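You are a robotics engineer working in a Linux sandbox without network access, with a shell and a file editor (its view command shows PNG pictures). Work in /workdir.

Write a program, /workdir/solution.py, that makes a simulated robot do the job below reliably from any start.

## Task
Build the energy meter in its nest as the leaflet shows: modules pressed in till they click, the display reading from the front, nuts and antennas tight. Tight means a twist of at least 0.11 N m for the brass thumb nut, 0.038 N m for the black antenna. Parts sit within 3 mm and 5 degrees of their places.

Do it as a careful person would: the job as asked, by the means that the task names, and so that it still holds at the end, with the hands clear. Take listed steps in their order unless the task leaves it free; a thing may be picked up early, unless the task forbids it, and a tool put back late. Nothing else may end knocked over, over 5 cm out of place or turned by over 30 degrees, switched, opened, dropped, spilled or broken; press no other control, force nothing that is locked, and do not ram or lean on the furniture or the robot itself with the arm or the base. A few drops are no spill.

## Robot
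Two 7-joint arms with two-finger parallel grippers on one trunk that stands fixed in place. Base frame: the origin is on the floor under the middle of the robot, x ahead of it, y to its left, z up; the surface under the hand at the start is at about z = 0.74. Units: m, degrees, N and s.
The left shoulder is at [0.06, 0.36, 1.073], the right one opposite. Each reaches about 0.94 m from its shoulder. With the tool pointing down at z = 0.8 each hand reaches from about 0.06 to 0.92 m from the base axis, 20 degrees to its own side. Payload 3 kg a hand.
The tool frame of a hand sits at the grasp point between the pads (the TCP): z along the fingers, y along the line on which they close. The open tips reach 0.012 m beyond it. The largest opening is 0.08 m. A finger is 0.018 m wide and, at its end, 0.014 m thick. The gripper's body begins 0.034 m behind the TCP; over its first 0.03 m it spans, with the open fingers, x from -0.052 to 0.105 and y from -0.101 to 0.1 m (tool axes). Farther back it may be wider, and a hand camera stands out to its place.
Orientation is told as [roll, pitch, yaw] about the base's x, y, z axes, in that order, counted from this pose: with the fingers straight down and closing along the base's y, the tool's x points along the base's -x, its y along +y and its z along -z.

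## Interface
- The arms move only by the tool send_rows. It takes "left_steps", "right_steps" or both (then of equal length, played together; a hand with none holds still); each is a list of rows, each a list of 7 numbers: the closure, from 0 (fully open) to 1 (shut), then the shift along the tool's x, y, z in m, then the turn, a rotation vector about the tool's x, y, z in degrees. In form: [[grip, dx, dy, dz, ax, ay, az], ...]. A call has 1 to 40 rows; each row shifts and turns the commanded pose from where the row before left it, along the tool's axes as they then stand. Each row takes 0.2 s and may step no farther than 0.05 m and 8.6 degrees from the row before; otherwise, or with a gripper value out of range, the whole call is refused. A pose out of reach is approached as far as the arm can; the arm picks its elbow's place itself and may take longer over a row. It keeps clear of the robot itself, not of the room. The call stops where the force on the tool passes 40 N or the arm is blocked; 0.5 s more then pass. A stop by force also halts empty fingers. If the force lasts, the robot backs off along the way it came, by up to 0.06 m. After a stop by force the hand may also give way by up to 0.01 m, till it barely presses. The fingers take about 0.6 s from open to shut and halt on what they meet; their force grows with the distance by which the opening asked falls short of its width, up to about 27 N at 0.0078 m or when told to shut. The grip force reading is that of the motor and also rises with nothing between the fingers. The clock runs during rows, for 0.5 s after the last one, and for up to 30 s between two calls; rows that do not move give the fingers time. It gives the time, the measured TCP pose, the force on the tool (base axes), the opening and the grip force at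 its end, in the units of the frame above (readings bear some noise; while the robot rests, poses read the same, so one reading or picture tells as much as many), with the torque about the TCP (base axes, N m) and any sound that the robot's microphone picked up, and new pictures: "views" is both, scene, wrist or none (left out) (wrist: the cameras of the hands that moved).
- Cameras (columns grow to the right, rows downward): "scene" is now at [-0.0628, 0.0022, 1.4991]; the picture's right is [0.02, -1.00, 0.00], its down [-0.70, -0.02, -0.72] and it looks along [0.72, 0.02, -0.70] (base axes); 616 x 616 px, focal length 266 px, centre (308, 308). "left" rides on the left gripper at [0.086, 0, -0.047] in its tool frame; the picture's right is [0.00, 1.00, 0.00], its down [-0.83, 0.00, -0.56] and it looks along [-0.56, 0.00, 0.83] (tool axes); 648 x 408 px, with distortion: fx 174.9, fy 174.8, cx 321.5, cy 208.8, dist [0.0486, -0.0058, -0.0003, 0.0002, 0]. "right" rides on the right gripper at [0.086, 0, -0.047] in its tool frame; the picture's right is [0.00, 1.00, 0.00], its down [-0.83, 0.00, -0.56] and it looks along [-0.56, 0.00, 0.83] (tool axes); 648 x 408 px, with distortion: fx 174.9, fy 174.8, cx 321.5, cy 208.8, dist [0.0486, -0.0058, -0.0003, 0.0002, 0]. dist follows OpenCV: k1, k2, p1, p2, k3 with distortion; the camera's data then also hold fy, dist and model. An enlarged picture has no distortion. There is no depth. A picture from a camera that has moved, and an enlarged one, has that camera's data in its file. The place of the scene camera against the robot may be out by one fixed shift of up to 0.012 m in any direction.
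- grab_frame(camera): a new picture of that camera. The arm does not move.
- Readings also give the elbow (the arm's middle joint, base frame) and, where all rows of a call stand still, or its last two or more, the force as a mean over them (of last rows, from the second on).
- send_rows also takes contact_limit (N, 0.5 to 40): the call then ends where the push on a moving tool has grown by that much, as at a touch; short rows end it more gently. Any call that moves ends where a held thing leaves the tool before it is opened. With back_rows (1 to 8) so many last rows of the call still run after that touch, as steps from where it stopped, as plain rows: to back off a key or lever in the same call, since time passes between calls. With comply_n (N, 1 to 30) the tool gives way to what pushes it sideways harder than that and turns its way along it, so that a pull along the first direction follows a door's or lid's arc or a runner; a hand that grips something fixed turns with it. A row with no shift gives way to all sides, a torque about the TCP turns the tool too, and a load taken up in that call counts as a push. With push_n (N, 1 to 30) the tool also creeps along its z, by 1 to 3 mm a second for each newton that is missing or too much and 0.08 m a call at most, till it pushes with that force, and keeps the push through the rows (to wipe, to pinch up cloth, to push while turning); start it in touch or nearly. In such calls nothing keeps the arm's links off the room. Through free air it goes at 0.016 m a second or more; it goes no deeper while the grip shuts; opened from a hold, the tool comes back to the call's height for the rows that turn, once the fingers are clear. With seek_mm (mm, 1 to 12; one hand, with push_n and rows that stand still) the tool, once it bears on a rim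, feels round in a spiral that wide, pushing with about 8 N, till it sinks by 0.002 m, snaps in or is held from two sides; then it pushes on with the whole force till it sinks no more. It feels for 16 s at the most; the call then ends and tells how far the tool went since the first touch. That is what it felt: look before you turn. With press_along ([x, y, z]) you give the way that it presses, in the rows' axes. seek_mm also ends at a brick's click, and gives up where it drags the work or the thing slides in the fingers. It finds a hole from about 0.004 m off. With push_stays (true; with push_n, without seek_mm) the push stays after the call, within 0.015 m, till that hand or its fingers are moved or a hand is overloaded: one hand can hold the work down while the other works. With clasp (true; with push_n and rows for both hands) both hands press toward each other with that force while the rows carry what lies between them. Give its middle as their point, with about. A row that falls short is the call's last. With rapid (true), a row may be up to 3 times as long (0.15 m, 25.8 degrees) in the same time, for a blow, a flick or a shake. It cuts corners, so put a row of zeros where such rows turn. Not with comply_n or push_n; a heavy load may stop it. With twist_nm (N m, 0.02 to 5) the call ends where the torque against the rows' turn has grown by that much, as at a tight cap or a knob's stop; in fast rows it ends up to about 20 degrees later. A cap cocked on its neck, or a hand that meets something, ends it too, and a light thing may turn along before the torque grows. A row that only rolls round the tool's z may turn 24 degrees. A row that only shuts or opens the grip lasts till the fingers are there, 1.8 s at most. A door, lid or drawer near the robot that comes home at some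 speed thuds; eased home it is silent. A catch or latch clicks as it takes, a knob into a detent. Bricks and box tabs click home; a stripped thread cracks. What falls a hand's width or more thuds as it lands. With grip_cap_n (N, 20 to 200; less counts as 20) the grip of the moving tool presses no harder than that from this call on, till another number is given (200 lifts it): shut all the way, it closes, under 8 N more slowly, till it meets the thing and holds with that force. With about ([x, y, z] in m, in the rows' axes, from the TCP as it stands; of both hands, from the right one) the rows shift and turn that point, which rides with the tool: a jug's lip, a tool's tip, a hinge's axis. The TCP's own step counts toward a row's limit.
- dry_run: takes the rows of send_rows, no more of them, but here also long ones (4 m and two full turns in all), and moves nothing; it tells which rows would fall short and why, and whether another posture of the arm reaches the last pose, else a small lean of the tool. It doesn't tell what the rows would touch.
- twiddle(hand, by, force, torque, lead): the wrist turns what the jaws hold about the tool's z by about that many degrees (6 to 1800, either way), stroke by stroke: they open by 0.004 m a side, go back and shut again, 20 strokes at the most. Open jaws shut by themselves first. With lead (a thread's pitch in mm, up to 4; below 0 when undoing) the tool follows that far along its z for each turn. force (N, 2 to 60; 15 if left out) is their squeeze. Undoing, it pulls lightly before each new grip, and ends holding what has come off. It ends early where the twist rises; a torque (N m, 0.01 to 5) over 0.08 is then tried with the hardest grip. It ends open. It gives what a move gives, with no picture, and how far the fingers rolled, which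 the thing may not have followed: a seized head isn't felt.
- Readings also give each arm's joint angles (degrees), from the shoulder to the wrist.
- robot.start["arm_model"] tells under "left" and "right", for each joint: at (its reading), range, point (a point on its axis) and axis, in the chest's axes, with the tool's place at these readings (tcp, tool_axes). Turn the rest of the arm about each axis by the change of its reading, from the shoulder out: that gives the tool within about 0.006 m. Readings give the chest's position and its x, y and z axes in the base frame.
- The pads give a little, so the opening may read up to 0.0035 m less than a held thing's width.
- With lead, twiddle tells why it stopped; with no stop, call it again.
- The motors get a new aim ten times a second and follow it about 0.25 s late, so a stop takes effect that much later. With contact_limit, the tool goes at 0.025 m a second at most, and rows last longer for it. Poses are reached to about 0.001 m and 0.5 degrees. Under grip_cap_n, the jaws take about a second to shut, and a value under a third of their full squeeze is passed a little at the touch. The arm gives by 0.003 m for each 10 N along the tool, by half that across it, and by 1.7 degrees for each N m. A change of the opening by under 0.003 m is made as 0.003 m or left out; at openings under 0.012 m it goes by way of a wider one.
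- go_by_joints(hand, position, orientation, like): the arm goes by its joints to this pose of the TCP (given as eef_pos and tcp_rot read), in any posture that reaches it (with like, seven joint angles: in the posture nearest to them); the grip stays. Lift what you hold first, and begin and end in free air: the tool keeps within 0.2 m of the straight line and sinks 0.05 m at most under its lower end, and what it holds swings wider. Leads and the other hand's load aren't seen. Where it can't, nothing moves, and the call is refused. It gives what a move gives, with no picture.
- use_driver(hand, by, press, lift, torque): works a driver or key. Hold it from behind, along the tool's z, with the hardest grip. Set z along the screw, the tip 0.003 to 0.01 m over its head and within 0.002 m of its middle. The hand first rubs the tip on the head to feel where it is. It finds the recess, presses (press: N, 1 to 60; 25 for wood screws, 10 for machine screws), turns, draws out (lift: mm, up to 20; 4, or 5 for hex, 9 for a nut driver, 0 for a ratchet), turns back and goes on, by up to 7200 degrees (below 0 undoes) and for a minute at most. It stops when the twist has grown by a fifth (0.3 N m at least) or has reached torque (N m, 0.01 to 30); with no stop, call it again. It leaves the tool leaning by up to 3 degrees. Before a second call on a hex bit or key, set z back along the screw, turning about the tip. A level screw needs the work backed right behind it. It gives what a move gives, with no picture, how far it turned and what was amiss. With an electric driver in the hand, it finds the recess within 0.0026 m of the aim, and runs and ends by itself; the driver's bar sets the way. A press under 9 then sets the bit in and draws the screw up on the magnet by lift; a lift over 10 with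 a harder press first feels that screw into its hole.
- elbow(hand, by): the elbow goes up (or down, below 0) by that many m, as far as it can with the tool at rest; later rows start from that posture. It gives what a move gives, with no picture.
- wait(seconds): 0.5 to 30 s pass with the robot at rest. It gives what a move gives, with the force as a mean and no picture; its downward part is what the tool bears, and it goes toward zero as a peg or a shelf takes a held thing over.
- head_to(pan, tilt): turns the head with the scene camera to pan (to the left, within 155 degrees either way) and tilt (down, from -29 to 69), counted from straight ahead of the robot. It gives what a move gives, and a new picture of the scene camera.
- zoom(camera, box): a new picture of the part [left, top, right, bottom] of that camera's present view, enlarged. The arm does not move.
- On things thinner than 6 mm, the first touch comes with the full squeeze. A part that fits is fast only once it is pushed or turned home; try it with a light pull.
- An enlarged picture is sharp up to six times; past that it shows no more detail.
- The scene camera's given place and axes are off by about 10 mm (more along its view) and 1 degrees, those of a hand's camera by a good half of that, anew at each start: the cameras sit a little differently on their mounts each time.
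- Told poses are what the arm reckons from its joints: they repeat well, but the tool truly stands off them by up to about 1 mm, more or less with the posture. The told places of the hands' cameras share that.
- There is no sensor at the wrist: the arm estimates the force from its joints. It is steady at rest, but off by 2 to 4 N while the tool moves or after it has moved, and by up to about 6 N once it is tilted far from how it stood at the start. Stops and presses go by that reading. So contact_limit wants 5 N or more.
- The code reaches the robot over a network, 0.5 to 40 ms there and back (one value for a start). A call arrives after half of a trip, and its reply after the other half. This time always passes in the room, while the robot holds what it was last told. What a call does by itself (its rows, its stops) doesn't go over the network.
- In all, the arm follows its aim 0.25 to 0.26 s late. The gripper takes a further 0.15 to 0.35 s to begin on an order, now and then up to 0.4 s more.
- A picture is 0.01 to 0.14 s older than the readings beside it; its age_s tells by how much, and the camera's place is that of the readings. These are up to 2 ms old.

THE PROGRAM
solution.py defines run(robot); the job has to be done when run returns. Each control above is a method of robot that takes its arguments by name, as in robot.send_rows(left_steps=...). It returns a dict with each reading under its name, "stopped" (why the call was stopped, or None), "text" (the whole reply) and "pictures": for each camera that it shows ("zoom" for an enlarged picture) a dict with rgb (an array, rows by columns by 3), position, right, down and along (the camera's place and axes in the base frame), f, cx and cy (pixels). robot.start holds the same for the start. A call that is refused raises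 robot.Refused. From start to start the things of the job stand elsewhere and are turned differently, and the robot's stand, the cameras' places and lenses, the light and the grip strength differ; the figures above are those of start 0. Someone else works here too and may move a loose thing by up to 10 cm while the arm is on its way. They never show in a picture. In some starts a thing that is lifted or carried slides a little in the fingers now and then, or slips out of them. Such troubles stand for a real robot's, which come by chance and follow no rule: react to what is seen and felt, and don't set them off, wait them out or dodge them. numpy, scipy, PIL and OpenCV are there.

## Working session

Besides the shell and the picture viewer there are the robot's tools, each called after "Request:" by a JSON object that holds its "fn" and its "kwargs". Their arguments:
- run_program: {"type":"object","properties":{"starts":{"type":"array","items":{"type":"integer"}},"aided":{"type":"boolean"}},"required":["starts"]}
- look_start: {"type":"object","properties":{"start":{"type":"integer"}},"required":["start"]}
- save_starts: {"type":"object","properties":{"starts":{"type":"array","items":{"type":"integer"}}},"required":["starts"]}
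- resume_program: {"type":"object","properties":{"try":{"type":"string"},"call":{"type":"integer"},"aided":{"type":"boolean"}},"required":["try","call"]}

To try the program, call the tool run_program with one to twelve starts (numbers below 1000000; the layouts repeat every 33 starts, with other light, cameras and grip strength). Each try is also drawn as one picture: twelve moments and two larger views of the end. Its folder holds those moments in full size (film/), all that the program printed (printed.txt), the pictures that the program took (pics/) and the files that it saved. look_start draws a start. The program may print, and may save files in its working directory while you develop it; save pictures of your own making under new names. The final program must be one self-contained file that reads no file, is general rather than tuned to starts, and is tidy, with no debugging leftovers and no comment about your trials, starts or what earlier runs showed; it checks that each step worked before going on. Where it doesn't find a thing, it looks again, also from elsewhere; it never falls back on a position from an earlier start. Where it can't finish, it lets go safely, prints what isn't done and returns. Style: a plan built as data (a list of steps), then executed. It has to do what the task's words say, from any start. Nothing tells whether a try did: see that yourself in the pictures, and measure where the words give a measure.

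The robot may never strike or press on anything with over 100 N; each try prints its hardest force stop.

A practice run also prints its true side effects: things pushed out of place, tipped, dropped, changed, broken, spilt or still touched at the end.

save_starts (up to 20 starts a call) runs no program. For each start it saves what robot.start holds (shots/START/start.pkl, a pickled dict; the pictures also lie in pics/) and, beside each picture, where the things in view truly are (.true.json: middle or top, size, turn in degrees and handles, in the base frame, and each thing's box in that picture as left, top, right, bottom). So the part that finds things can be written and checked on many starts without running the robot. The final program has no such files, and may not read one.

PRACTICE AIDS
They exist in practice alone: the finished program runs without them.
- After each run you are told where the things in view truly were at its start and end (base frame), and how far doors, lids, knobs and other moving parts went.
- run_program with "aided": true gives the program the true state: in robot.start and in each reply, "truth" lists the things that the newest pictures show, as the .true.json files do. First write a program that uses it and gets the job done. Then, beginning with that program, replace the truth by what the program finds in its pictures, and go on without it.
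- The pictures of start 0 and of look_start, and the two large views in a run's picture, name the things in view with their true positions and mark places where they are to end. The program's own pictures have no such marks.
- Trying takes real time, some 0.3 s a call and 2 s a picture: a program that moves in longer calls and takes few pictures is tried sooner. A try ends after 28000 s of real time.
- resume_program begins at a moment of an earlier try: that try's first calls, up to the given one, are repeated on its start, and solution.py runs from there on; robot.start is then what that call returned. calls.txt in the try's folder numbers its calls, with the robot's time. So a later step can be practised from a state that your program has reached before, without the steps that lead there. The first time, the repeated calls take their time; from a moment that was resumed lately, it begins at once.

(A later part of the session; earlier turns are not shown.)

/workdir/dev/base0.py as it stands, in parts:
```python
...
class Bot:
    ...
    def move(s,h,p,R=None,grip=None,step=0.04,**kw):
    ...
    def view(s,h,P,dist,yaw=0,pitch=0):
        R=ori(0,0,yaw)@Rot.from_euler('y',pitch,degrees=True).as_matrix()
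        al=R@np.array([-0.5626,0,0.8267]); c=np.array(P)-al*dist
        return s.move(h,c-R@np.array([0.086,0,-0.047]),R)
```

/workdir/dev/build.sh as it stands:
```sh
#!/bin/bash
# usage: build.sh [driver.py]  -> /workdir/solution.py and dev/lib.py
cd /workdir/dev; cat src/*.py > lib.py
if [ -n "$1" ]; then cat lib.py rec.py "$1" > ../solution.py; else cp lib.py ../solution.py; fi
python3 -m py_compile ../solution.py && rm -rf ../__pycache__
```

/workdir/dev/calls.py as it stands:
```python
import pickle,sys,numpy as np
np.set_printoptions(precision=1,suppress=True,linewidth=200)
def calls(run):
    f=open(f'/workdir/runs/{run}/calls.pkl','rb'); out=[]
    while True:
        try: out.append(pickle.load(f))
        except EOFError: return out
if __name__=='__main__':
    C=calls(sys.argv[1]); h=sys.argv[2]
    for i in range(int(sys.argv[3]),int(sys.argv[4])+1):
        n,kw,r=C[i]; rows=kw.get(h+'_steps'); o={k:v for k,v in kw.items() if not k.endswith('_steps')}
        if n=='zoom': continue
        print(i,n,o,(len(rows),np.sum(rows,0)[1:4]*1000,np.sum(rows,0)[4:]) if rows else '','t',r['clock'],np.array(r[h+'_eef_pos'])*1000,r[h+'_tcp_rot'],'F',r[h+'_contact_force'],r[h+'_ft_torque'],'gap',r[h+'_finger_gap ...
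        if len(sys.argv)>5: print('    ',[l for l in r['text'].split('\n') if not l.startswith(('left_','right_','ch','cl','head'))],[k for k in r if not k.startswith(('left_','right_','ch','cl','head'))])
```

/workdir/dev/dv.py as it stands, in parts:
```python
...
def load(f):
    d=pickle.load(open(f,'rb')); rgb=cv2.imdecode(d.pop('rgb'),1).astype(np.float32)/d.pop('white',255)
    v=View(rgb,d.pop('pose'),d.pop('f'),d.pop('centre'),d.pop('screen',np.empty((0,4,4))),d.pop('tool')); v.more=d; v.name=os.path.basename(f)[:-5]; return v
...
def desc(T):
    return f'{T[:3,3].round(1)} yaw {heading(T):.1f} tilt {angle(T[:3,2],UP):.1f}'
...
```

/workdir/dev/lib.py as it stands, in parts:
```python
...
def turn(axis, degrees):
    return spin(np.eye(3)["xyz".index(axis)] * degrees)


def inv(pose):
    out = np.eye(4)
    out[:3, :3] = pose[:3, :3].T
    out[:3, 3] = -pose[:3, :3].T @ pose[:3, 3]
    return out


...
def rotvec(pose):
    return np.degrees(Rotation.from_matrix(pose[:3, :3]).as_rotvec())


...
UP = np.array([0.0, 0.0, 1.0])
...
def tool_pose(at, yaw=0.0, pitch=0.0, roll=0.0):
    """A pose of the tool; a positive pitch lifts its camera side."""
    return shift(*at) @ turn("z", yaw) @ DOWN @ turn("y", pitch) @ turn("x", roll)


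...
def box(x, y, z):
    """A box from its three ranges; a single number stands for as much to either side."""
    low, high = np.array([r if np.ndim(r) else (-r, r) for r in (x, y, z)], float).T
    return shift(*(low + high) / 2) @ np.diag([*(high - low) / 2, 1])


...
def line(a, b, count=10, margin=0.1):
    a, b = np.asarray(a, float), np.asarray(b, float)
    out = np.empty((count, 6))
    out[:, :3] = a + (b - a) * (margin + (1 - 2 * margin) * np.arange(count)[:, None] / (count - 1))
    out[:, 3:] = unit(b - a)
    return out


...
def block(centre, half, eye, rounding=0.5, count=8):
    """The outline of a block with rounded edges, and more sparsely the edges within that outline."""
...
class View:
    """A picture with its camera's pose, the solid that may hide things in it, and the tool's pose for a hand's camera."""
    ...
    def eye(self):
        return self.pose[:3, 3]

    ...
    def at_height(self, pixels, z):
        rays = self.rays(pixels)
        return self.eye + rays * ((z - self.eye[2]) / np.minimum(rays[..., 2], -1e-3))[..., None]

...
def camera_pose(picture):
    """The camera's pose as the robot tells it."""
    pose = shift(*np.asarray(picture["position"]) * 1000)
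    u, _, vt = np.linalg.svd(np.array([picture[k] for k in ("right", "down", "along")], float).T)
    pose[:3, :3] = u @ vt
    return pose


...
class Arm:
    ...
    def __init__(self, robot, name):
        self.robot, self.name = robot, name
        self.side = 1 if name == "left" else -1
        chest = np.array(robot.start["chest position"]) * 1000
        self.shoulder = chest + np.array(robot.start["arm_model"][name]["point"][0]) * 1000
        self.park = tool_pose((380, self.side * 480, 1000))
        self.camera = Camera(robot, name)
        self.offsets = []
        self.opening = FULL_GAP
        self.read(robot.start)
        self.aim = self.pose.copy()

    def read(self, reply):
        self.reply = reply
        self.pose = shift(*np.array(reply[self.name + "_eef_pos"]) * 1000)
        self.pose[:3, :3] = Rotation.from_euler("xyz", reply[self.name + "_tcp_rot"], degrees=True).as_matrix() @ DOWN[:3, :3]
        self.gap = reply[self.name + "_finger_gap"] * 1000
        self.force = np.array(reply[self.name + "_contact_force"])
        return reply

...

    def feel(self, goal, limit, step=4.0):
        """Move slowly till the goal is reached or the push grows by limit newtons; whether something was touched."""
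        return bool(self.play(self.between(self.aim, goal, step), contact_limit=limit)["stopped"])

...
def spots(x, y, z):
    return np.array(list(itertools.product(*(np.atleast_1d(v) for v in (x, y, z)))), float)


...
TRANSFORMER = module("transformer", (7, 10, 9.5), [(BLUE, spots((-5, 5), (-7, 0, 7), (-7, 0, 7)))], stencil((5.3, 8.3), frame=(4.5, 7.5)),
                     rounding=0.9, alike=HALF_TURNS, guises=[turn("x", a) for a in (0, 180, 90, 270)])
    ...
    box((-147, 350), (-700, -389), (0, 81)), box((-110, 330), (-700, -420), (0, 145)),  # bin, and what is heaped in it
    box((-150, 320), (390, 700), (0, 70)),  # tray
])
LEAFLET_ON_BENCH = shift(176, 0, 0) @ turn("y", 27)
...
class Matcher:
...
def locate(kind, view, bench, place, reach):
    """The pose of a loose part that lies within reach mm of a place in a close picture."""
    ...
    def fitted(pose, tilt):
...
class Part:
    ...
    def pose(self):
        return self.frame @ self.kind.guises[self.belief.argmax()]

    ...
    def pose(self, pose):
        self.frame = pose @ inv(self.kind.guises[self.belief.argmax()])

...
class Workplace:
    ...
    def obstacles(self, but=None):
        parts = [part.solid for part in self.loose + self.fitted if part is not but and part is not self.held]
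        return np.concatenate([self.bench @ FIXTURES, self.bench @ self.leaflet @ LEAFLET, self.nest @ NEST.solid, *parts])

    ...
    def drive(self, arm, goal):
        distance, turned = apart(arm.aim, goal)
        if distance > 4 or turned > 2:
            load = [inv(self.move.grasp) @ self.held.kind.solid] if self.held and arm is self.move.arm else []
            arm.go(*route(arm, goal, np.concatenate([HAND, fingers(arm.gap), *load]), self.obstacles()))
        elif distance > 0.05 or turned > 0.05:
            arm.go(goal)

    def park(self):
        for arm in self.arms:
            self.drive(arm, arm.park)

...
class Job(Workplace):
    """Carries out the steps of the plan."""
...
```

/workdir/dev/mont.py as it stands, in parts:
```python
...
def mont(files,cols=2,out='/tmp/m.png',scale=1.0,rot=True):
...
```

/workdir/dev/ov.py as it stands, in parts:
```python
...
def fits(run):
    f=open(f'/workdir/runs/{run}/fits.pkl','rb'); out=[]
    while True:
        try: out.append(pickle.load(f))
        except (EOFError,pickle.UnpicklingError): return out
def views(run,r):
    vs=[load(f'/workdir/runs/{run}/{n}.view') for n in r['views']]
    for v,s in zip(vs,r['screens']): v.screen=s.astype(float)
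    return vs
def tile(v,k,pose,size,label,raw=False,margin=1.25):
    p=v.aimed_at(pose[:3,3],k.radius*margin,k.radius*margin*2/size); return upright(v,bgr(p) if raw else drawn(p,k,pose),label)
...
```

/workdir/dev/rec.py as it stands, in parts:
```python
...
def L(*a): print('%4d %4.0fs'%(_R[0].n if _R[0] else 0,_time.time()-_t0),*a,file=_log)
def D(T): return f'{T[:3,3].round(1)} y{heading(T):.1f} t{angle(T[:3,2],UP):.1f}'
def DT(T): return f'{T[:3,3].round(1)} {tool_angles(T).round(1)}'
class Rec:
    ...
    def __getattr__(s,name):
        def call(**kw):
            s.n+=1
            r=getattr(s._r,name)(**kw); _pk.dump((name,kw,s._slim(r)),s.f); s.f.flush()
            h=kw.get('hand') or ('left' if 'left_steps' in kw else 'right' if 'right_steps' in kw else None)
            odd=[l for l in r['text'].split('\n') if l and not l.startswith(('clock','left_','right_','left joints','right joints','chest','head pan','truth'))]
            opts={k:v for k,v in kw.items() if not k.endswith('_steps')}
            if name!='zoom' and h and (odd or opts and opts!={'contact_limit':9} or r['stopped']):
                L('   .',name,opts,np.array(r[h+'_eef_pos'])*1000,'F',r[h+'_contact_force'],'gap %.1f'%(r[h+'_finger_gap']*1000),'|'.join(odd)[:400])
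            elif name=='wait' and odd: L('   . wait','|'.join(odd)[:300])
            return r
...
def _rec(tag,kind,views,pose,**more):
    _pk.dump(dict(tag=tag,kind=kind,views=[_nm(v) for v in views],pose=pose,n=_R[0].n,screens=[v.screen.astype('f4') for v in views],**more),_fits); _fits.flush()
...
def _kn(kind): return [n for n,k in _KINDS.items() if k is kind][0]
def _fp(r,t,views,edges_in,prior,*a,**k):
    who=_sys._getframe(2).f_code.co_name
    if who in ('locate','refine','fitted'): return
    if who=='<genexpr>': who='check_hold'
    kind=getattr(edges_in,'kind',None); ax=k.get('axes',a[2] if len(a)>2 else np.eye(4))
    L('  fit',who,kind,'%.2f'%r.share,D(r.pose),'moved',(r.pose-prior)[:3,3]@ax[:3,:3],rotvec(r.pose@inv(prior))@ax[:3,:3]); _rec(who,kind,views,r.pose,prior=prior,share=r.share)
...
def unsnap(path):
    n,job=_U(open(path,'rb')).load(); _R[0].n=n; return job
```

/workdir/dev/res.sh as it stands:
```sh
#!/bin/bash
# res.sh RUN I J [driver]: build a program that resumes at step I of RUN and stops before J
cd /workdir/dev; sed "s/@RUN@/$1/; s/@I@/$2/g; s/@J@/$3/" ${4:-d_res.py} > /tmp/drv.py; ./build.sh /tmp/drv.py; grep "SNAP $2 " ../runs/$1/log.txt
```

```bash
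cd /workdir/dev; cat > jn.py <<'E'
from calls import *
C=calls(sys.argv[1]); h=sys.argv[2]; off=int(sys.argv[5]) if len(sys.argv)>5 else 0
for i,(n,kw,r) in enumerate(C):
    if int(sys.argv[3])<=i+off<=int(sys.argv[4]) and (h+'_steps' in kw or kw.get('hand')==h) and 'contact_limit' not in kw:
        print(i+off,np.array(r[h+'_eef_pos'])*1000,r[h+'_tcp_rot'],r[h+'_joint angles'],(np.array(r[h+'_elbow'])*1000).round())
E
./p jn.py 015_start0 left 186 260 186; ls ../runs/015_start0/film
```

```text
187 [378.9 479.6 998.9] [-0.2, 0.0, 0.0] [-45.1, -34.8, 25.7, 160.6, 18.3, 53.0, -34.8] [   1.  250. 1375.]
212 [ 440.8 -130.2  816.3] [0.1, 0.2, 0.1] [11.6, 44.8, 43.0, 108.3, -42.9, 44.7, 78.7] [ 309.  251. 1255.]
215 [ 445.9 -143.   794.8] [0.1, -35.1, 119.8] [21.9, 79.6, 63.4, 60.1, -57.4, 106.9, -164.1] [ 327.  173. 1094.]
218 [ 446.3 -142.   791.2] [0.1, -35.1, 119.8] [21.8, 79.8, 63.2, 60.2, -57.5, 106.6, -164.2] [ 327.  174. 1092.]
221 [ 446.2 -141.3  754.8] [0.1, -35.1, 119.8] [22.7, 83.6, 62.8, 58.2, -60.0, 104.8, -164.7] [ 325.  169. 1071.]
222 [ 445.9 -141.4  780.2] [0.1, -35.1, 119.8] [21.8, 81.1, 63.6, 60.0, -58.6, 106.2, -164.1] [ 328.  174. 1086.]
223 [ 432.  -133.9  781.7] [0.6, 55.1, -149.6] [25.1, 61.9, 50.4, 100.3, -97.9, 94.4, -33.1] [ 308.  174. 1175.]
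227 [ 432.6 -134.4  762. ] [0.6, 55.1, -149.7] [26.3, 63.9, 48.7, 98.8, -98.8, 93.5, -32.4] [ 308.  168. 1163.]
228 [ 432.3 -134.4  786.3] [0.6, 55.1, -149.6] [25.4, 60.9, 49.9, 100.4, -97.0, 93.9, -33.3] [ 306.  174. 1180.]
229 [ 442.5 -130.3  821.7] [-0.1, 0.0, 0.0] [-2.2, 58.5, 61.3, 106.4, -62.7, 57.2, 87.8] [ 353.  299. 1204.]
232 [ 440.7 -130.5  802.4] [0.1, 0.2, 30.3] [1.1, 57.1, 56.4, 106.2, -60.5, 53.3, 117.3] [ 349.  286. 1206.]
235 [ 439.5 -130.6  799.8] [0.1, 0.2, 30.1] [1.3, 57.3, 56.2, 106.2, -60.7, 53.1, 117.4] [ 349.  285. 1205.]
238 [ 439.5 -130.2  763.4] [0.1, 0.2, 30.1] [3.3, 60.8, 53.1, 104.6, -63.7, 50.9, 118.5] [ 356.  277. 1184.]
239 [ 439.7 -130.5  787.7] [0.1, 0.2, 30.1] [2.1, 58.2, 54.9, 105.7, -61.4, 52.2, 117.7] [ 351.  282. 1199.]
240 [645.  -12.4 793.7] [0.4, 0.0, -89.9] [-13.4, 72.4, 63.1, 86.8, -69.4, 65.4, -25.2] [ 381.  361. 1133.]
244 [645.9 -13.4 793.8] [0.0, 0.8, -89.9] [-12.5, 72.5, 62.9, 85.6, -69.0, 66.4, -25.5] [ 381.  356. 1132.]
246 [648.  -12.2 792.7] [0.0, 0.8, -89.9] [-12.5, 72.7, 62.8, 85.3, -68.9, 66.4, -25.8] [ 381.  356. 1131.]
250 [646.3 -12.4 789. ] [-0.1, 0.9, -90.2] [-12.0, 72.3, 61.9, 85.4, -68.4, 65.8, -26.1] [ 381.  354. 1132.]
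251 [646.6 -12.3 801.5] [-0.1, 1.0, -90.2] [-12.4, 71.1, 62.5, 85.8, -67.5, 66.6, -26.2] [ 380.  355. 1139.]
253 [646.6 -12.3 801.3] [-0.1, 1.0, -90.2] [-12.4, 71.1, 62.5, 85.8, -67.5, 66.5, -26.2] [ 380.  355. 1139.]
254 [646.6 -12.9 826.4] [-0.1, 1.0, -90.2] [-13.0, 68.9, 63.8, 86.5, -65.6, 68.0, -26.6] [ 377.  357. 1153.]
255 [440.  356.3 960.4] [1.0, 0.2, -22.0] [-112.2, 47.4, 111.4, 153.2, -52.6, 61.7, 17.6] [  51.  586. 1309.]
00_207s.png
01_221s.png
02_258s.png
03_271s.png
04_304s.png
05_320s.png
06_356s.png
07_377s.png
08_425s.png
09_449s.png
10_500s.png
11_510s.png
```

View /workdir/runs/015_start0/film.png

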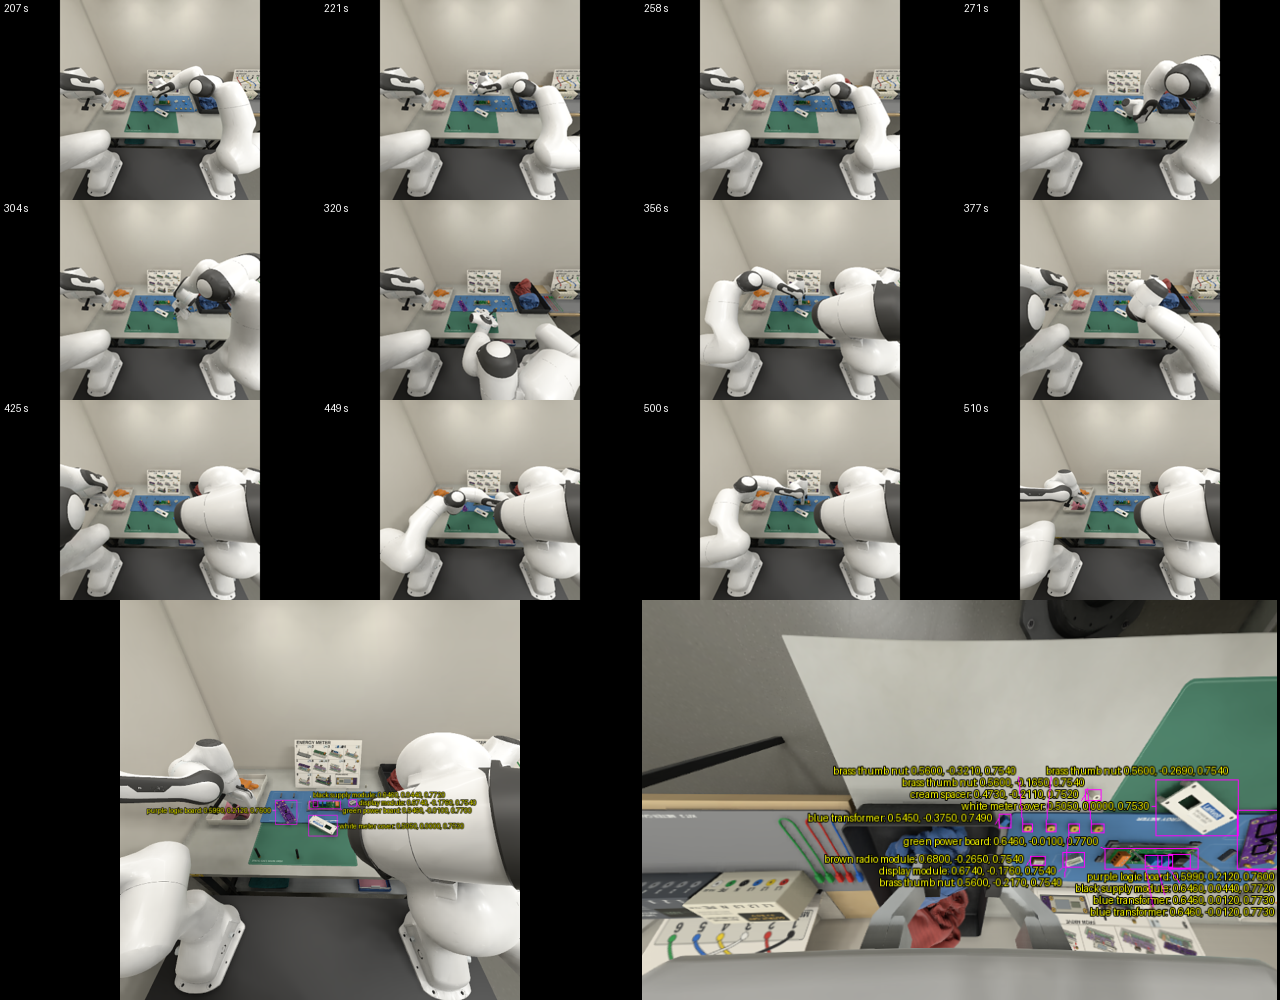

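```bash
cd /workdir/dev; cat > d_el.py <<'E'
def J(a): L(a.name,a.reply[a.name+'_joint angles'],np.array(a.reply[a.name+'_elbow'])*1000,DT(a.pose),a.reply['clock'])
def run(robot):
    robot=Rec(robot); job=unsnap('/workdir/runs/@RUN@/state_@I@.pkl')
    try:
        L(robot.start['arm_model'] if 'arm_model' in robot.start else '')
        for a in job.arms:
            a.read(robot.start); J(a)
            for k in range(3):
                a.read(robot.elbow(hand=a.name,by=0.3)); J(a)
        robot.head_to(pan=60,tilt=30); robot.head_to(pan=-60,tilt=30)
        for a in job.arms:
            job.drive(a,a.park); J(a)
            a.read(robot.elbow(hand=a.name,by=0.3)); J(a)
            r=robot.go_by_joints(hand=a.name,position=[.48,.43*a.side,1.0],orientation=[0,0,0],like=[10*a.side,0,0,125,0,55,10*a.side]); a.read(r); J(a)
    except Exception: L(_tb.format_exc()[-900:])
E
./res.sh 015_start0 6 21 d_el.py; ./p - <<'E'
import pickle
s=pickle.load(open('/workdir/shots/0/start.pkl','rb')); print(s['arm_model'])
E
```

```text
 254  366s SNAP 6 call 254
{'left': {'at': [10.12, 6.96, 4.08, 107.82, -0.55, 65.24, 14.38], 'range': [[-164.0, 164.0], [-99.0, 99.0], [-164.0, 164.0], [6.0, 174.0], [-164.0, 164.0], [-33.0, 179.0], [-209.0, 119.0]], 'point': [[0.06, 0.36, 0.0], [0.06, 0.36, 0.0], [0.0977, 0.3533, 0.3137], [0.1771, 0.3332, 0.3037], [0.5485, 0.2387, 0.2178], [0.5485, 0.2387, 0.2178], [0.6337, 0.2168, 0.1108]], 'axis': [[0.0, 0.0, -1.0], [0.1756, 0.9845, 0.0], [-0.1193, 0.0213, -0.9926], [0.2447, 0.9696, -0.0086], [-0.8796, 0.2257, 0.4187], [0.2486, 0.9686, 0.0001], [-0.0001, -0.0001, 1.0]], 'slides': [False, False, False, False, False, False, False], 'tcp': [0.6338, 0.2168, 0.0108], 'tool_axes': [[-1.0, 0.0002, -0.0001], [0.0002, 1.0, 0.0001], [0.0001, 0.0001, -1.0]]},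 'right': {'at': [-6.27, -4.98, 1.23, 129.65, 0.13, 55.28, -5.21], 'range': [[-164.0, 164.0], [-99.0, 99.0], [-164.0, 164.0], [6.0, 174.0], [-164.0, 164.0], [-33.0, 179.0], [-209.0, 119.0]], 'point': [[0.06, -0.36, 0.0], [0.06, -0.36, 0.0], [0.0327, -0.357, 0.3148], [0.1146, -0.3642, 0.322], [0.4759, -0.3964, 0.1714], [0.4759, -0.3964, 0.1714], [0.5637, -0.4042, 0.0645]], 'axis': [[0.0, 0.0, 1.0], [0.1092, 0.994, 0.0], [-0.0863, 0.0095, 0.9962], [0.0879, 0.9961, -0.0019], [0.8192, -0.0733, -0.5688], [0.0892, 0.996, 0.0], [0.001, -0.0001, -1.0]], 'slides': [False, False, False, False, False, False, False], 'tcp': [0.5638, -0.4042, -0.0355], 'tool_axes': [[-1.0, -0.0016, -0.001], [-0.0016, 1.0, -0.0001], [0.001, -0.0001, -1.0]]}}
```

Request:
{"fn": "resume_program", "kwargs": {"try": "015_start0", "call": 254}}

```text
start 0: the program ran to its end; ended at 530 s after 14 calls; force stops 0; side effects: none; picture: runs/016_start0/film.png
truly, at the start (base frame, m): green power board middle [0.735, 0.22, 0.765], turned -90.0 degrees; purple logic board middle [0.599, 0.212, 0.76], turned 33.0 degrees; white meter cover middle [0.505, 0.0, 0.753], turned 59.0 degrees; cream spacer middle [0.473, -0.211, 0.752], turned -94.0 degrees; cream spacer middle [0.835, -0.285, 0.752], turned 55.0 degrees; cream spacer middle [0.674, -0.352, 0.76], turned -150.0 degrees; cream spacer middle [0.714, -0.331, 0.76], turned -146.0 degrees; black supply module middle [0.747, -0.175, 0.756], turned -90.0 degrees; blue transformer middle [0.781, 0.034, 0.755], turned 16.0 degrees; blue transformer middle [0.545, -0.375, 0.749], turned -119.0 degrees; blue transformer middle [0.635, -0.286, 0.755], turned 115.0 degrees; display module middle [0.674, -0.176, 0.754],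 turned -54.0 degrees; brown radio module middle [0.68, -0.265, 0.754], turned -90.0 degrees; brass thumb nut middle [0.56, -0.165, 0.754], turned -90.0 degrees; brass thumb nut middle [0.56, -0.217, 0.754], turned -90.0 degrees; brass thumb nut middle [0.56, -0.269, 0.754], turned -90.0 degrees
truly, at the end (base frame, m): green power board middle [0.646, -0.009, 0.77], turned -90.0 degrees; purple logic board middle [0.599, 0.212, 0.76], turned 33.0 degrees; white meter cover middle [0.505, 0.0, 0.753], turned 59.0 degrees; cream spacer middle [0.473, -0.211, 0.752], turned -94.0 degrees; cream spacer middle [0.835, -0.285, 0.752], turned 55.0 degrees; cream spacer middle [0.674, -0.352, 0.76], turned -150.0 degrees; cream spacer middle [0.714, -0.331, 0.76], turned -146.0 degrees; black supply module middle [0.646, 0.045, 0.772], turned -90.0 degrees; blue transformer middle [0.646, 0.013, 0.773], turned 90.0 degrees; blue transformer middle [0.545, -0.375, 0.749], turned -119.0 degrees; blue transformer middle [0.646, -0.011, 0.773], turned 90.0 degrees; display module middle [0.674, -0.176, 0.754], turned -54.0 degrees; brown radio module middle [0.68, -0.265, 0.754], turned -90.0 degrees; brass thumb nut middle [0.56, -0.165, 0.754], turned -90.0 degrees; brass thumb nut middle [0.56, -0.217, 0.754], turned -90.0 degrees; brass thumb nut middle [0.56, -0.269, 0.754], turned -90.0 degrees
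```

```bash
cd /workdir/dev; cut -c1-300 ../runs/016_start0/log.txt; ls ../runs/016_start0/pics; ./p mont.py 2 1 ../runs/016_start0/pics/*scene*.png; cat mont.py | head -20
```

```text
 254  155s {'left': {'at': [10.12, 6.96, 4.08, 107.82, -0.55, 65.24, 14.38], 'range': [[-164.0, 164.0], [-99.0, 99.0], [-164.0, 164.0], [6.0, 174.0], [-164.0, 164.0], [-33.0, 179.0], [-209.0, 119.0]], 'point': [[0.06, 0.36, 0.0], [0.06, 0.36, 0.0], [0.0977, 0.3533, 0.3137], [0.1771, 0.3332, 0.3037],
 254  155s left [-13.7, 69.3, 64.0, 86.8, -65.6, 67.3, -26.7] [ 377.   361.  1151.1] [647.1 -11.2 824.3] [-90.    0.1   0.4] 505.4
 255  156s    . elbow {'hand': 'left', 'by': 0.3} [647.6 -10.7 824.7] F [0.3, -1.2, 0.1] gap 26.3 left hand out of reach, approached as far as the arm can: row 1
 255  156s left [25.4, 44.0, 8.0, 91.1, -7.5, 45.8, -53.5] [ 306.   229.9 1244.1] [647.6 -10.7 824.7] [-90.    0.1   0.4] 507.4
 256  157s    . elbow {'hand': 'left', 'by': 0.3} [647.3 -10.9 824.2] F [0.9, -1.0, 0.2] gap 26.3 left hand out of reach, approached as far as the arm can: row 1
 256  157s left [25.4, 44.0, 8.1, 91.1, -7.7, 45.8, -53.3] [ 306.2  230.  1243.1] [647.3 -10.9 824.2] [-90.    0.2   0.4] 508.2
 257  158s    . elbow {'hand': 'left', 'by': 0.3} [647.3 -10.9 824.2] F [0.9, -1.0, 0.2] gap 26.3 left hand out of reach, approached as far as the arm can: row 1
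 257  158s left [25.4, 44.0, 8.1, 91.1, -7.7, 45.8, -53.3] [ 306.2  230.  1243.1] [647.3 -10.9 824.2] [-90.    0.2   0.4] 509.0
 257  158s right [104.8, 51.8, -125.4, 157.7, 44.6, 66.4, -55.9] [  69.  -130.8 1306.1] [ 379.8 -480.3  999.1] [ 0.3 -0.2 -0.2] 505.4
 258  160s    . elbow {'hand': 'right', 'by': 0.3} [ 379.5 -480.6  998.8] F [-1.3, -0.6, -1.2] gap 25.2 right hand out of reach, approached as far as the arm can: row 1
 258  160s right [143.2, 33.0, -163.0, 160.8, 12.0, 51.6, -30.2] [ -10.  -277.1 1381.1] [ 379.5 -480.6  998.8] [ 0.2 -0.1 -0.1] 510.6
 259  160s    . elbow {'hand': 'right', 'by': 0.3} [ 379.7 -480.4  999.1] F [-1.2, -0.5, -0.9] gap 25.2 right hand out of reach, approached as far as the arm can: row 1
 259  160s right [143.1, 33.0, -162.9, 160.8, 12.0, 51.6, -30.2] [ -10.  -277.1 1381.1] [ 379.7 -480.4  999.1] [ 0.3 -0.2 -0.1] 511.5
 260  161s    . elbow {'hand': 'right', 'by': 0.3} [ 379.7 -480.4  999. ] F [-1.3, -0.6, -1.1] gap 25.2 right hand out of reach, approached as far as the arm can: row 1
 260  161s right [143.1, 33.0, -162.9, 160.8, 12.0, 51.6, -30.2] [ -10.  -277.1 1381.1] [ 379.7 -480.4  999. ] [ 0.3 -0.2 -0.1] 512.3
 264  172s left [-7.6, -32.6, -13.6, 160.7, -9.6, 51.5, -13.3] [ -44.   366.  1382.1] [379.6 480.2 999.9] [-0.2  0.1 -0.2] 520.8
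 265  172s    . elbow {'hand': 'left', 'by': 0.3} [ 379.8  480.1 1000.1] F [-0.1, 1.8, 0.5] gap 26.3 left hand out of reach, approached as far as the arm can: row 1
 265  172s left [-7.6, -32.5, -13.7, 160.7, -9.5, 51.6, -13.3] [ -43.9  366.  1382.9] [ 379.8  480.1 1000.1] [-0.   0.1 -0.1] 521.7
 266  174s    . go_by_joints {'hand': 'left', 'position': [0.48, 0.43, 1.0], 'orientation': [0, 0, 0], 'like': [10, 0, 0, 125, 0, 55, 10]} [ 479.8  430.  1000. ] F [-0.3, 1.5, 0.4] gap 26.3 
 266  174s left [-6.4, -15.4, -3.0, 146.8, -1.3, 48.8, -8.4] [  54.9  363.9 1399.9] [ 479.8  430.  1000. ] [-0.   0.2 -0.2] 523.0
 266  174s right [143.1, 33.0, -162.9, 160.8, 12.0, 51.6, -30.2] [ -10.  -277.1 1381.1] [ 379.7 -480.4  999. ] [ 0.3 -0.2 -0.1] 512.3
 267  174s    . elbow {'hand': 'right', 'by': 0.3} [ 379.7 -480.3  999.1] F [1.0, -0.1, -0.9] gap 25.2 right hand out of reach, approached as far as the arm can: row 1
 267  174s right [143.1, 33.1, -162.8, 160.8, 12.1, 51.6, -30.3] [ -10.  -277.1 1381.1] [ 379.7 -480.3  999.1] [ 0.3 -0.2 -0.1] 523.8
 268  180s    . go_by_joints {'hand': 'right', 'position': [0.48, -0.43, 1.0], 'orientation': [0, 0, 0], 'like': [-10, 0, 0, 125, 0, 55, -10]} [ 479.9 -430.5 1000.1] F [-0.1, -0.2, -1.0] gap 25.2 
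 268  180s right [-13.4, -15.6, 3.8, 147.1, 1.4, 48.2, -10.5] [  56.  -352.9 1399. ] [ 479.9 -430.5 1000.1] [-0.1 -0.3  0.1] 529.5
306_scene.json
306_scene.png
307_scene.json
307_scene.png
import sys,cv2,numpy as np
def mont(files,cols=2,out='/tmp/m.png',scale=1.0,rot=True):
    ims=[]
    for f in files:
        im=cv2.imread(f) if isinstance(f,str) else f
        if rot: im=im[::-1,::-1].copy()
        if scale!=1: im=cv2.resize(im,None,fx=scale,fy=scale,interpolation=cv2.INTER_AREA if scale<1 else cv2.INTER_CUBIC)
        if isinstance(f,str): cv2.putText(im,f.split('/')[-1][:-4],(5,18),0,0.6,(0,0,255),2)
        ims.append(im)
    H=max(i.shape[0] for i in ims);W=max(i.shape[1] for i in ims)
    ims=[cv2.copyMakeBorder(i,0,H-i.shape[0]+2,0,W-i.shape[1]+2,0) for i in ims]
    while len(ims)%cols: ims.append(np.zeros_like(ims[0]))
    cv2.imwrite(out,np.vstack([np.hstack(ims[i:i+cols]) for i in range(0,len(ims),cols)]))
if __name__=='__main__':
    mont(sys.argv[3:],int(sys.argv[1]),scale=float(sys.argv[2]))
```

```bash
cd /workdir/dev; ./p -c "
from mont import *
mont(['../runs/016_start0/pics/306_scene.png','../runs/016_start0/pics/307_scene.png'],2,rot=False)"
```

```text
(no output)
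```

View /tmp/m.png

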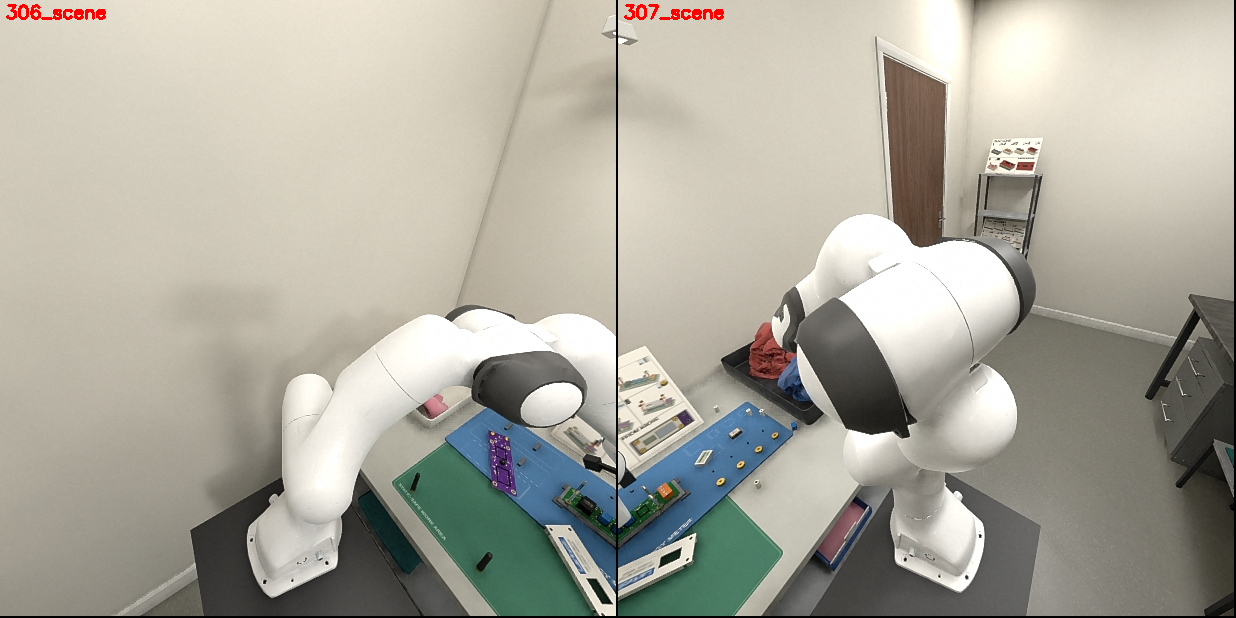

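```bash
cd /workdir/dev; cat ../runs/016_start0/pics/306_scene.json | tr -d ' \n' | cut -c1-400; echo; ./p - <<'E'
import json,pickle,numpy as np,cv2
from lib import *
j=json.load(open('/workdir/runs/016_start0/pics/306_scene.json'))
T=camera_pose(j); f=j.get('f') or j.get('focal_px'); v=View(None,T,f,np.array([308,308.]))
print(v.at_height(np.array([[192,578],[140,612.]]),0), v.at_height(np.array([[186,568],[116,612.]]),80))
ims=[cv2.imread(f'/workdir/shots/{n}/pics/000_scene.png')[60:420,0:360] for n in (0,3,5,13,7,11)]
from mont import mont
mont(ims,3,rot=False)
for n in (0,3,5,13,7,11):
    s=pickle.load(open(f'/workdir/shots/{n}/start.pkl','rb')); t=json.load(open(f'/workdir/shots/{n}/pics/000_scene.true.json'))
    print(n,s['chest position'],s['head pan, tilt'],[x['centre'] for x in t['things'] if 'nest' in x['name']])
E
```

```text
{"position":[-0.1069,0.0986,1.5261],"right":[0.8653,-0.5013,0.0],"down":[-0.2505,-0.4324,-0.8662],"along":[0.4343,0.7495,-0.4997],"f":266.2,"cx":308.0,"cy":308.0,"age_s":0.032}

[[-324.8839121   684.76800236    0.        ]
 [-514.72287989  684.98039239    0.        ]] [[-329.29675769  697.06676303   80.        ]
 [-569.11103873  698.13884232   80.        ]]
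0 [0.0, -0.0002, 1.0729] [1.2, 44.3] []
3 [0.0001, -0.0001, 1.0729] [-0.7, 53.1] []
5 [-0.0002, 0.0, 1.073] [0.9, 55.0] []
13 [0.0001, 0.0002, 1.0728] [-5.2, 41.5] []
7 [0.0, -0.0, 1.073] [9.4, 54.8] []
11 [0.0, -0.0001, 1.0729] [-2.6, 56.7] []
```

View /tmp/m.png

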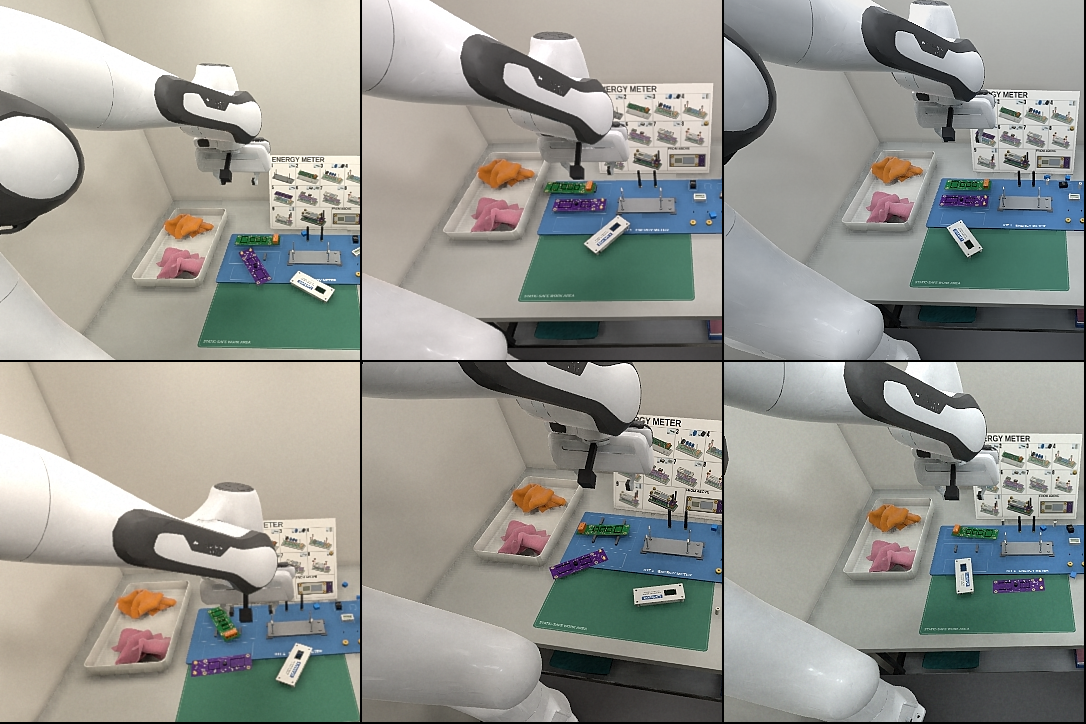

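```bash
cd /workdir/dev; cat > ed.py <<'E'
def sub(f,a,b):
    import glob
    f=glob.glob('/workdir/dev/src/'+f+'*')[0] if f[0].isdigit() else '/workdir/dev/'+f
    s=open(f).read(); assert s.count(a)==1,(f,s.count(a),a); open(f,'w').write(s.replace(a,b))
E
./p - <<'E'
from ed import sub
sub('30','tool_pose((380, self.side * 480, 1000))','tool_pose((400, self.side * 455, 1000))')
sub('30','''    def feel(self''','''    def straighten(self):
        """Bring the elbow back up; over many moves it wanders aside, toward the wall or into the head's view."""
        def swung():
            return abs(self.reply[self.name + "_joint angles"][2])

        if swung() > 20:
            self.read(self.robot.elbow(hand=self.name, by=0.3))
        if swung() > 45 and self.parked:
            self.read(self.robot.go_by_joints(hand=self.name, position=(self.park[:3, 3] / 1000).tolist(), orientation=[0, 0, 0],
                                              like=[-15 * self.side, -30, 0, 158, 0, 52, -15 * self.side]))
            self.aim = self.park.copy()

    def feel(self''')
sub('70','''self.obstacles()))
        elif distance''','''self.obstacles()))
            arm.straighten()
        elif distance''')
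sub('45','''    box((-150, 320), (390, 700), (0, 70)),  # tray
''','''    box((-150, 320), (390, 700), (0, 70)), box((-900, 600), (690, 800), (0, 1200)),  # tray and wall
''')
sub('rec.py',"_R[0].n=n; return job","_R[0].n=n\n    for a in job.arms: a.read(_R[0].start); a.aim=a.pose.copy(); a.straighten()\n    return job")
sub('rec.py',"if name!='zoom' and h and","if name=='elbow': L('   . elbow',h,r[h+'_joint angles'])\n            elif name!='zoom' and h and")
sub('rec.py',"'|'.join(odd)[:400]","'|'.join(odd).replace('the force on the tool changed by as much as was asked','touch').split('; the commanded')[0][:500]")
sub('rec.py',"    if who=='<genexpr>': who='check_hold'\n","    if who=='<genexpr>': return\n")
open('/workdir/dev/rec.py','a').write('''
_ch=Job.check_hold
def _check_hold(s):
    g=s.move.grasp.copy(); v=_ch(s); T=v.tool; p=T@inv(s.move.grasp); q=T@inv(g)
    L('  hold',s.held.kind.name,D(p),'moved',(p-q)[:3,3]@T[:3,:3],rotvec(p@inv(q))@T[:3,:3]); _rec('hold',_kn(s.held.look),[v],p,prior=q,share=0); return v
Job.check_hold=_check_hold
''')
E
./res.sh 015_start0 6 21 d_exp.py
```

```text
 254  366s SNAP 6 call 254
```

Request:
{"fn": "resume_program", "kwargs": {"try": "015_start0", "call": 254}}

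```text
start 0: the program ran to its end; ended at 536 s after 13 calls; force stops 0; side effects: none; picture: runs/017_start0/film.png
truly, at the start (base frame, m): green power board middle [0.735, 0.22, 0.765], turned -90.0 degrees; purple logic board middle [0.599, 0.212, 0.76], turned 33.0 degrees; white meter cover middle [0.505, 0.0, 0.753], turned 59.0 degrees; cream spacer middle [0.473, -0.211, 0.752], turned -94.0 degrees; cream spacer middle [0.835, -0.285, 0.752], turned 55.0 degrees; cream spacer middle [0.674, -0.352, 0.76], turned -150.0 degrees; cream spacer middle [0.714, -0.331, 0.76], turned -146.0 degrees; black supply module middle [0.747, -0.175, 0.756], turned -90.0 degrees; blue transformer middle [0.781, 0.034, 0.755], turned 16.0 degrees; blue transformer middle [0.545, -0.375, 0.749], turned -119.0 degrees; blue transformer middle [0.635, -0.286, 0.755], turned 115.0 degrees; display module middle [0.674, -0.176, 0.754], turned -54.0 degrees; brown radio module middle [0.68, -0.265, 0.754], turned -90.0 degrees; brass thumb nut middle [0.56, -0.165, 0.754], turned -90.0 degrees; brass thumb nut middle [0.56, -0.217, 0.754], turned -90.0 degrees; brass thumb nut middle [0.56, -0.269, 0.754], turned -90.0 degrees
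truly, at the end (base frame, m): green power board middle [0.646, -0.009, 0.77], turned -90.0 degrees; purple logic board middle [0.599, 0.212, 0.76], turned 33.0 degrees; white meter cover middle [0.505, 0.0, 0.753], turned 59.0 degrees; cream spacer middle [0.473, -0.211, 0.752], turned -94.0 degrees; cream spacer middle [0.835, -0.285, 0.752], turned 55.0 degrees; cream spacer middle [0.674, -0.352, 0.76], turned -150.0 degrees; cream spacer middle [0.714, -0.331, 0.76], turned -146.0 degrees; black supply module middle [0.646, 0.045, 0.772], turned -90.0 degrees; blue transformer middle [0.646, 0.013, 0.773], turned 90.0 degrees; blue transformer middle [0.545, -0.375, 0.749], turned -119.0 degrees; blue transformer middle [0.646, -0.011, 0.773], turned 90.0 degrees; display module middle [0.674, -0.176, 0.754], turned -54.0 degrees; brown radio module middle [0.68, -0.265, 0.754], turned -90.0 degrees; brass thumb nut middle [0.56, -0.165, 0.754], turned -90.0 degrees; brass thumb nut middle [0.56, -0.217, 0.754], turned -90.0 degrees; brass thumb nut middle [0.56, -0.269, 0.754], turned -90.0 degrees
```

```bash
cd /workdir/dev; cat > lg <<'E'
#!/bin/bash
# lg RUN [N] [grep -v pattern]
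grep -v "${3:-  mark\|refine\|elbow}" /workdir/runs/$1/log.txt | grep -v '^    \|^  File' | cut -c1-330 | tail -${2:-40}
E
chmod +x lg; ./lg 017_start0 20 xxx;  ./p ov.py 017_start0 4 350 TRANSFORMER
```

```text
 255    3s    . elbow left [25.4, 44.0, 8.0, 91.1, -7.5, 45.8, -53.5]
 256    4s    . elbow right [143.6, 33.0, -163.4, 160.8, 11.6, 51.6, -29.9]
 257   10s    . go_by_joints {'hand': 'right', 'position': [0.38, -0.48, 1.0], 'orientation': [0, 0, 0], 'like': [15, -30, 0, 158, 0, 52, 15]} [ 380.4 -479.7  999.9] F [0.9, -0.1, -0.8] gap 25.2 
 257   10s SNAP 6 call 257
 257   10s STEP 6 press transformer
 261   19s   locate transformer 0.68 [ 544.5 -375.1  750.3] y61.1 t92.2 off [ 3.13 -0.05  1.1 ]
 261   19s   mark [[0.23, -0.05], [0.17, -0.08], [0.12, -1.0], [0.2, 1.0]] [ 0.25  0.25  0.   -0.72]
 264   26s   refine transformer 0.63 [ 546.3 -375.   749.9] y61.4 t92.1 moved [ 1.8   0.06 -0.42]
 264   27s   mark [[0.3, 0.26], [0.05, -0.37], [0.05, -0.95], [0.15, 0.94]] [ 0.25  0.25  0.   -1.75]
 267   34s   refine transformer 0.74 [ 544.4 -374.8  750.6] y60.9 t92.5 moved [-1.92  0.22  0.73]
 267   34s   mark [[0.34, -0.05], [0.19, -0.08], [0.3, -1.0], [0.18, 1.0]] [ 0.25  0.25  0.   -2.68]
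 267   48s Traceback (most recent call last):
<run_path>.Trouble: no hand gets at the transformer

3
```

View /tmp/m.png

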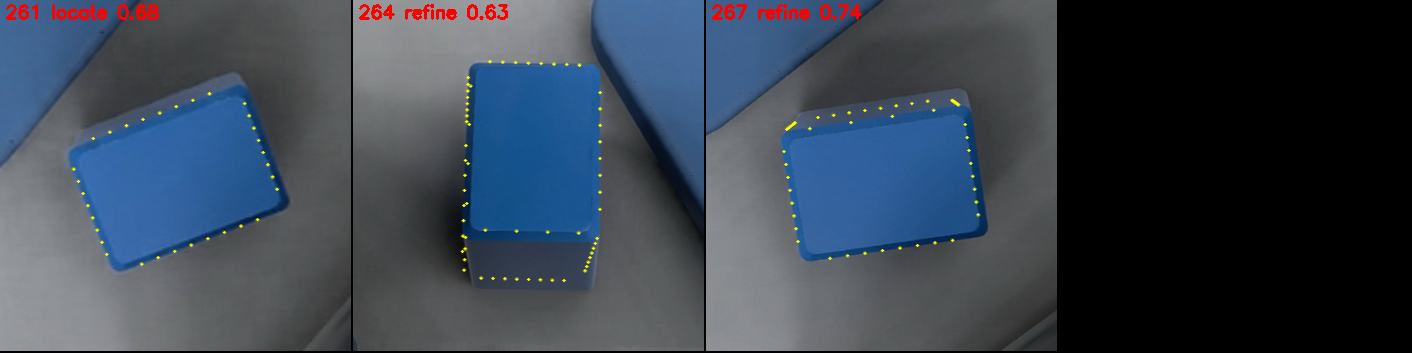

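```bash
cd /workdir/dev; ./p - <<'E'
from ed import sub
sub('20','''def tube(''','''def bevelled(half, eye, bevel=1.0, rounding=1.6):
    """The edges of a block about the origin whose upright edges are rounded and whose top and bottom are bevelled."""
    half, out = np.asarray(half, float), []
    for i, side, end in itertools.product((0, 1), (-1, 1), (-1, 1)):
        u, v = side * eye[i] - half[i], end * eye[2] - half[2]
        for (across, up), facing in (((bevel, 0), v), ((0, bevel), u)):
            if max(facing, u + v) > 0:
                middle = np.eye(3)[i] * side * (half[i] - across) + UP * end * (half[2] - up)
                along = np.eye(3)[1 - i] * half[1 - i]
                out.append(line(middle - along, middle + along, 4 if min(facing, u + v) > 0 else 8, 0.2))
    for signs in spots((-1, 1), (-1, 1), 0):
        u, v, _ = signs * eye - half
        if u * v < 0:
            foot = signs * (half - rounding * (1 - unit(np.abs([v, u, 0]))))
            out.append(line(foot - UP * half[2], foot + UP * half[2], 8, 0.16))
    return np.vstack(out)


def tube(''')
sub('40','''def spots(x, y, z):
    return np.array(list(itertools.product(*(np.atleast_1d(v) for v in (x, y, z)))), float)


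''','')
sub('10','''def unit(''','''def spots(x, y, z):
    """The points with all combinations of these coordinates."""
    return np.array(list(itertools.product(*(np.atleast_1d(v) for v in (x, y, z)))), float)


def unit(''')
sub('40','face=None, rounding=0.5, alike','face=None, outline=None, alike')
sub('40','[block(np.zeros(3), half, eye, rounding), *lines]','[outline(half, eye) if outline else block(np.zeros(3), half, eye), *lines]')
sub('40','rounding=0.9, alike=HALF','outline=bevelled, alike=HALF')
sub('40','face=(4.5, 7.5), rounding=0.9','face=(4.5, 7.5), outline=bevelled')
sub('50','''                if kind is TRANSFORMER and abs(fit.pose[2, 0]) > 0.9:
                    options += [fitted(pose @ turn("x", 90), tilt) for pose, tilt in [(fit.pose, 0), (options[-1].pose, 8)]]
''','''                if kind is TRANSFORMER:
                    options += [fitted(pose @ turn("x", 90), tilt) for pose, tilt in [(fit.pose, 0), (options[-1].pose, 8)]
                                if abs(fit.pose[2, 0]) > 0.9]
''')
E
./build.sh; cat > t_loc.py <<'E'
from ov import *
import time
ims=[]; B=lib.best
for run in sys.argv[1].split(','):
  for r in fits(run):
    if r['tag']!='locate' or len(sys.argv)>2 and r['kind'] not in sys.argv[2].split(','): continue
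    if len(sys.argv)>3 and not int(sys.argv[3])<=r['n']<=int(sys.argv[4]): continue
    v=views(run,r)[0]; k=getattr(lib,r['kind']); last=[]
    def spy(fs):
        last[:]=list(fs); return B(last)
    lib.best=spy; t=time.time(); f=locate(k,v,r['bench'],r['place'],14); t=time.time()-t; lib.best=B
    print(run,r['n'],r['kind'][:6],'%.1fs %.2f'%(t,f.share),desc(f.pose),'|',' '.join('%s%.2f'%('xyz'[np.abs(o.pose[2,:3]).argmax()]+"'"*int(np.abs(o.pose[2,:3]).max()<.9999),o.share) for o in last[1:]))
    ims.append(tile(v,k,f.pose,250,'%d %.2f'%(r['n'],f.share)))
mont(ims,6,rot=False)
E
./p t_loc.py 013_start0,015_start0,017_start0 TRANSFORMER
```

```text
013_start0 119 TRANSF 1.0s 0.67 [778.5  34.5 755.2] yaw -161.1 tilt 90.0 | z0.29 z'0.15 x0.29 x'0.25 x0.24 x'0.24 y0.19 y'0.19 z0.29 z'0.24 x0.67 x'0.38 x0.39 x'0.25 y0.23 y'0.30
013_start0 146 TRANSF 0.6s 0.42 [ 438.8 -132.7  746.2] yaw 6.7 tilt 90.0 | z0.19 z'0.19 x0.42 x'0.26 x0.41 x0.28 y0.24 y'0.20
013_start0 165 TRANSF 0.5s 0.42 [ 438.4 -131.7  749.8] yaw 123.3 tilt 90.0 | z0.40 z'0.31 x0.22 x'0.15 x0.14 x'0.12 y0.42 y0.31
013_start0 190 TRANSF 0.5s 0.60 [ 633.8 -285.1  754.8] yaw 86.2 tilt 90.0 | z0.34 z'0.28 x0.60 x'0.35 x0.35 x'0.32 y0.27 y'0.26
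013_start0 220 TRANSF 0.5s 0.36 [ 438.1 -131.6  749.8] yaw 177.8 tilt 90.0 | z0.27 z'0.23 x0.36 x'0.33 x0.29 x'0.20 y0.36 y'0.30
015_start0 190 TRANSF 0.5s 0.61 [ 633.9 -285.   754.8] yaw 49.3 tilt 90.0 | z0.34 z'0.28 x0.61 x'0.32 x0.32 x'0.37 y0.34 y'0.22
015_start0 214 TRANSF 0.5s 0.36 [ 439.1 -131.6  746.3] yaw 7.4 tilt 90.0 | z0.19 z'0.13 x0.36 x'0.26 x0.32 x'0.27 y0.24 y'0.22
015_start0 231 TRANSF 0.5s 0.27 [ 440.1 -130.5  749.8] yaw 30.5 tilt 0.0 | z0.27 z'0.22 x0.16 x'0.15 x0.17 x'0.14 y0.26 y0.19
017_start0 261 TRANSF 0.5s 0.58 [ 545.3 -374.9  749.4] yaw 60.8 tilt 0.0 | z0.58 z'0.40 x0.14 x'0.23 x0.10 x'0.08 y0.37 y'0.52
```

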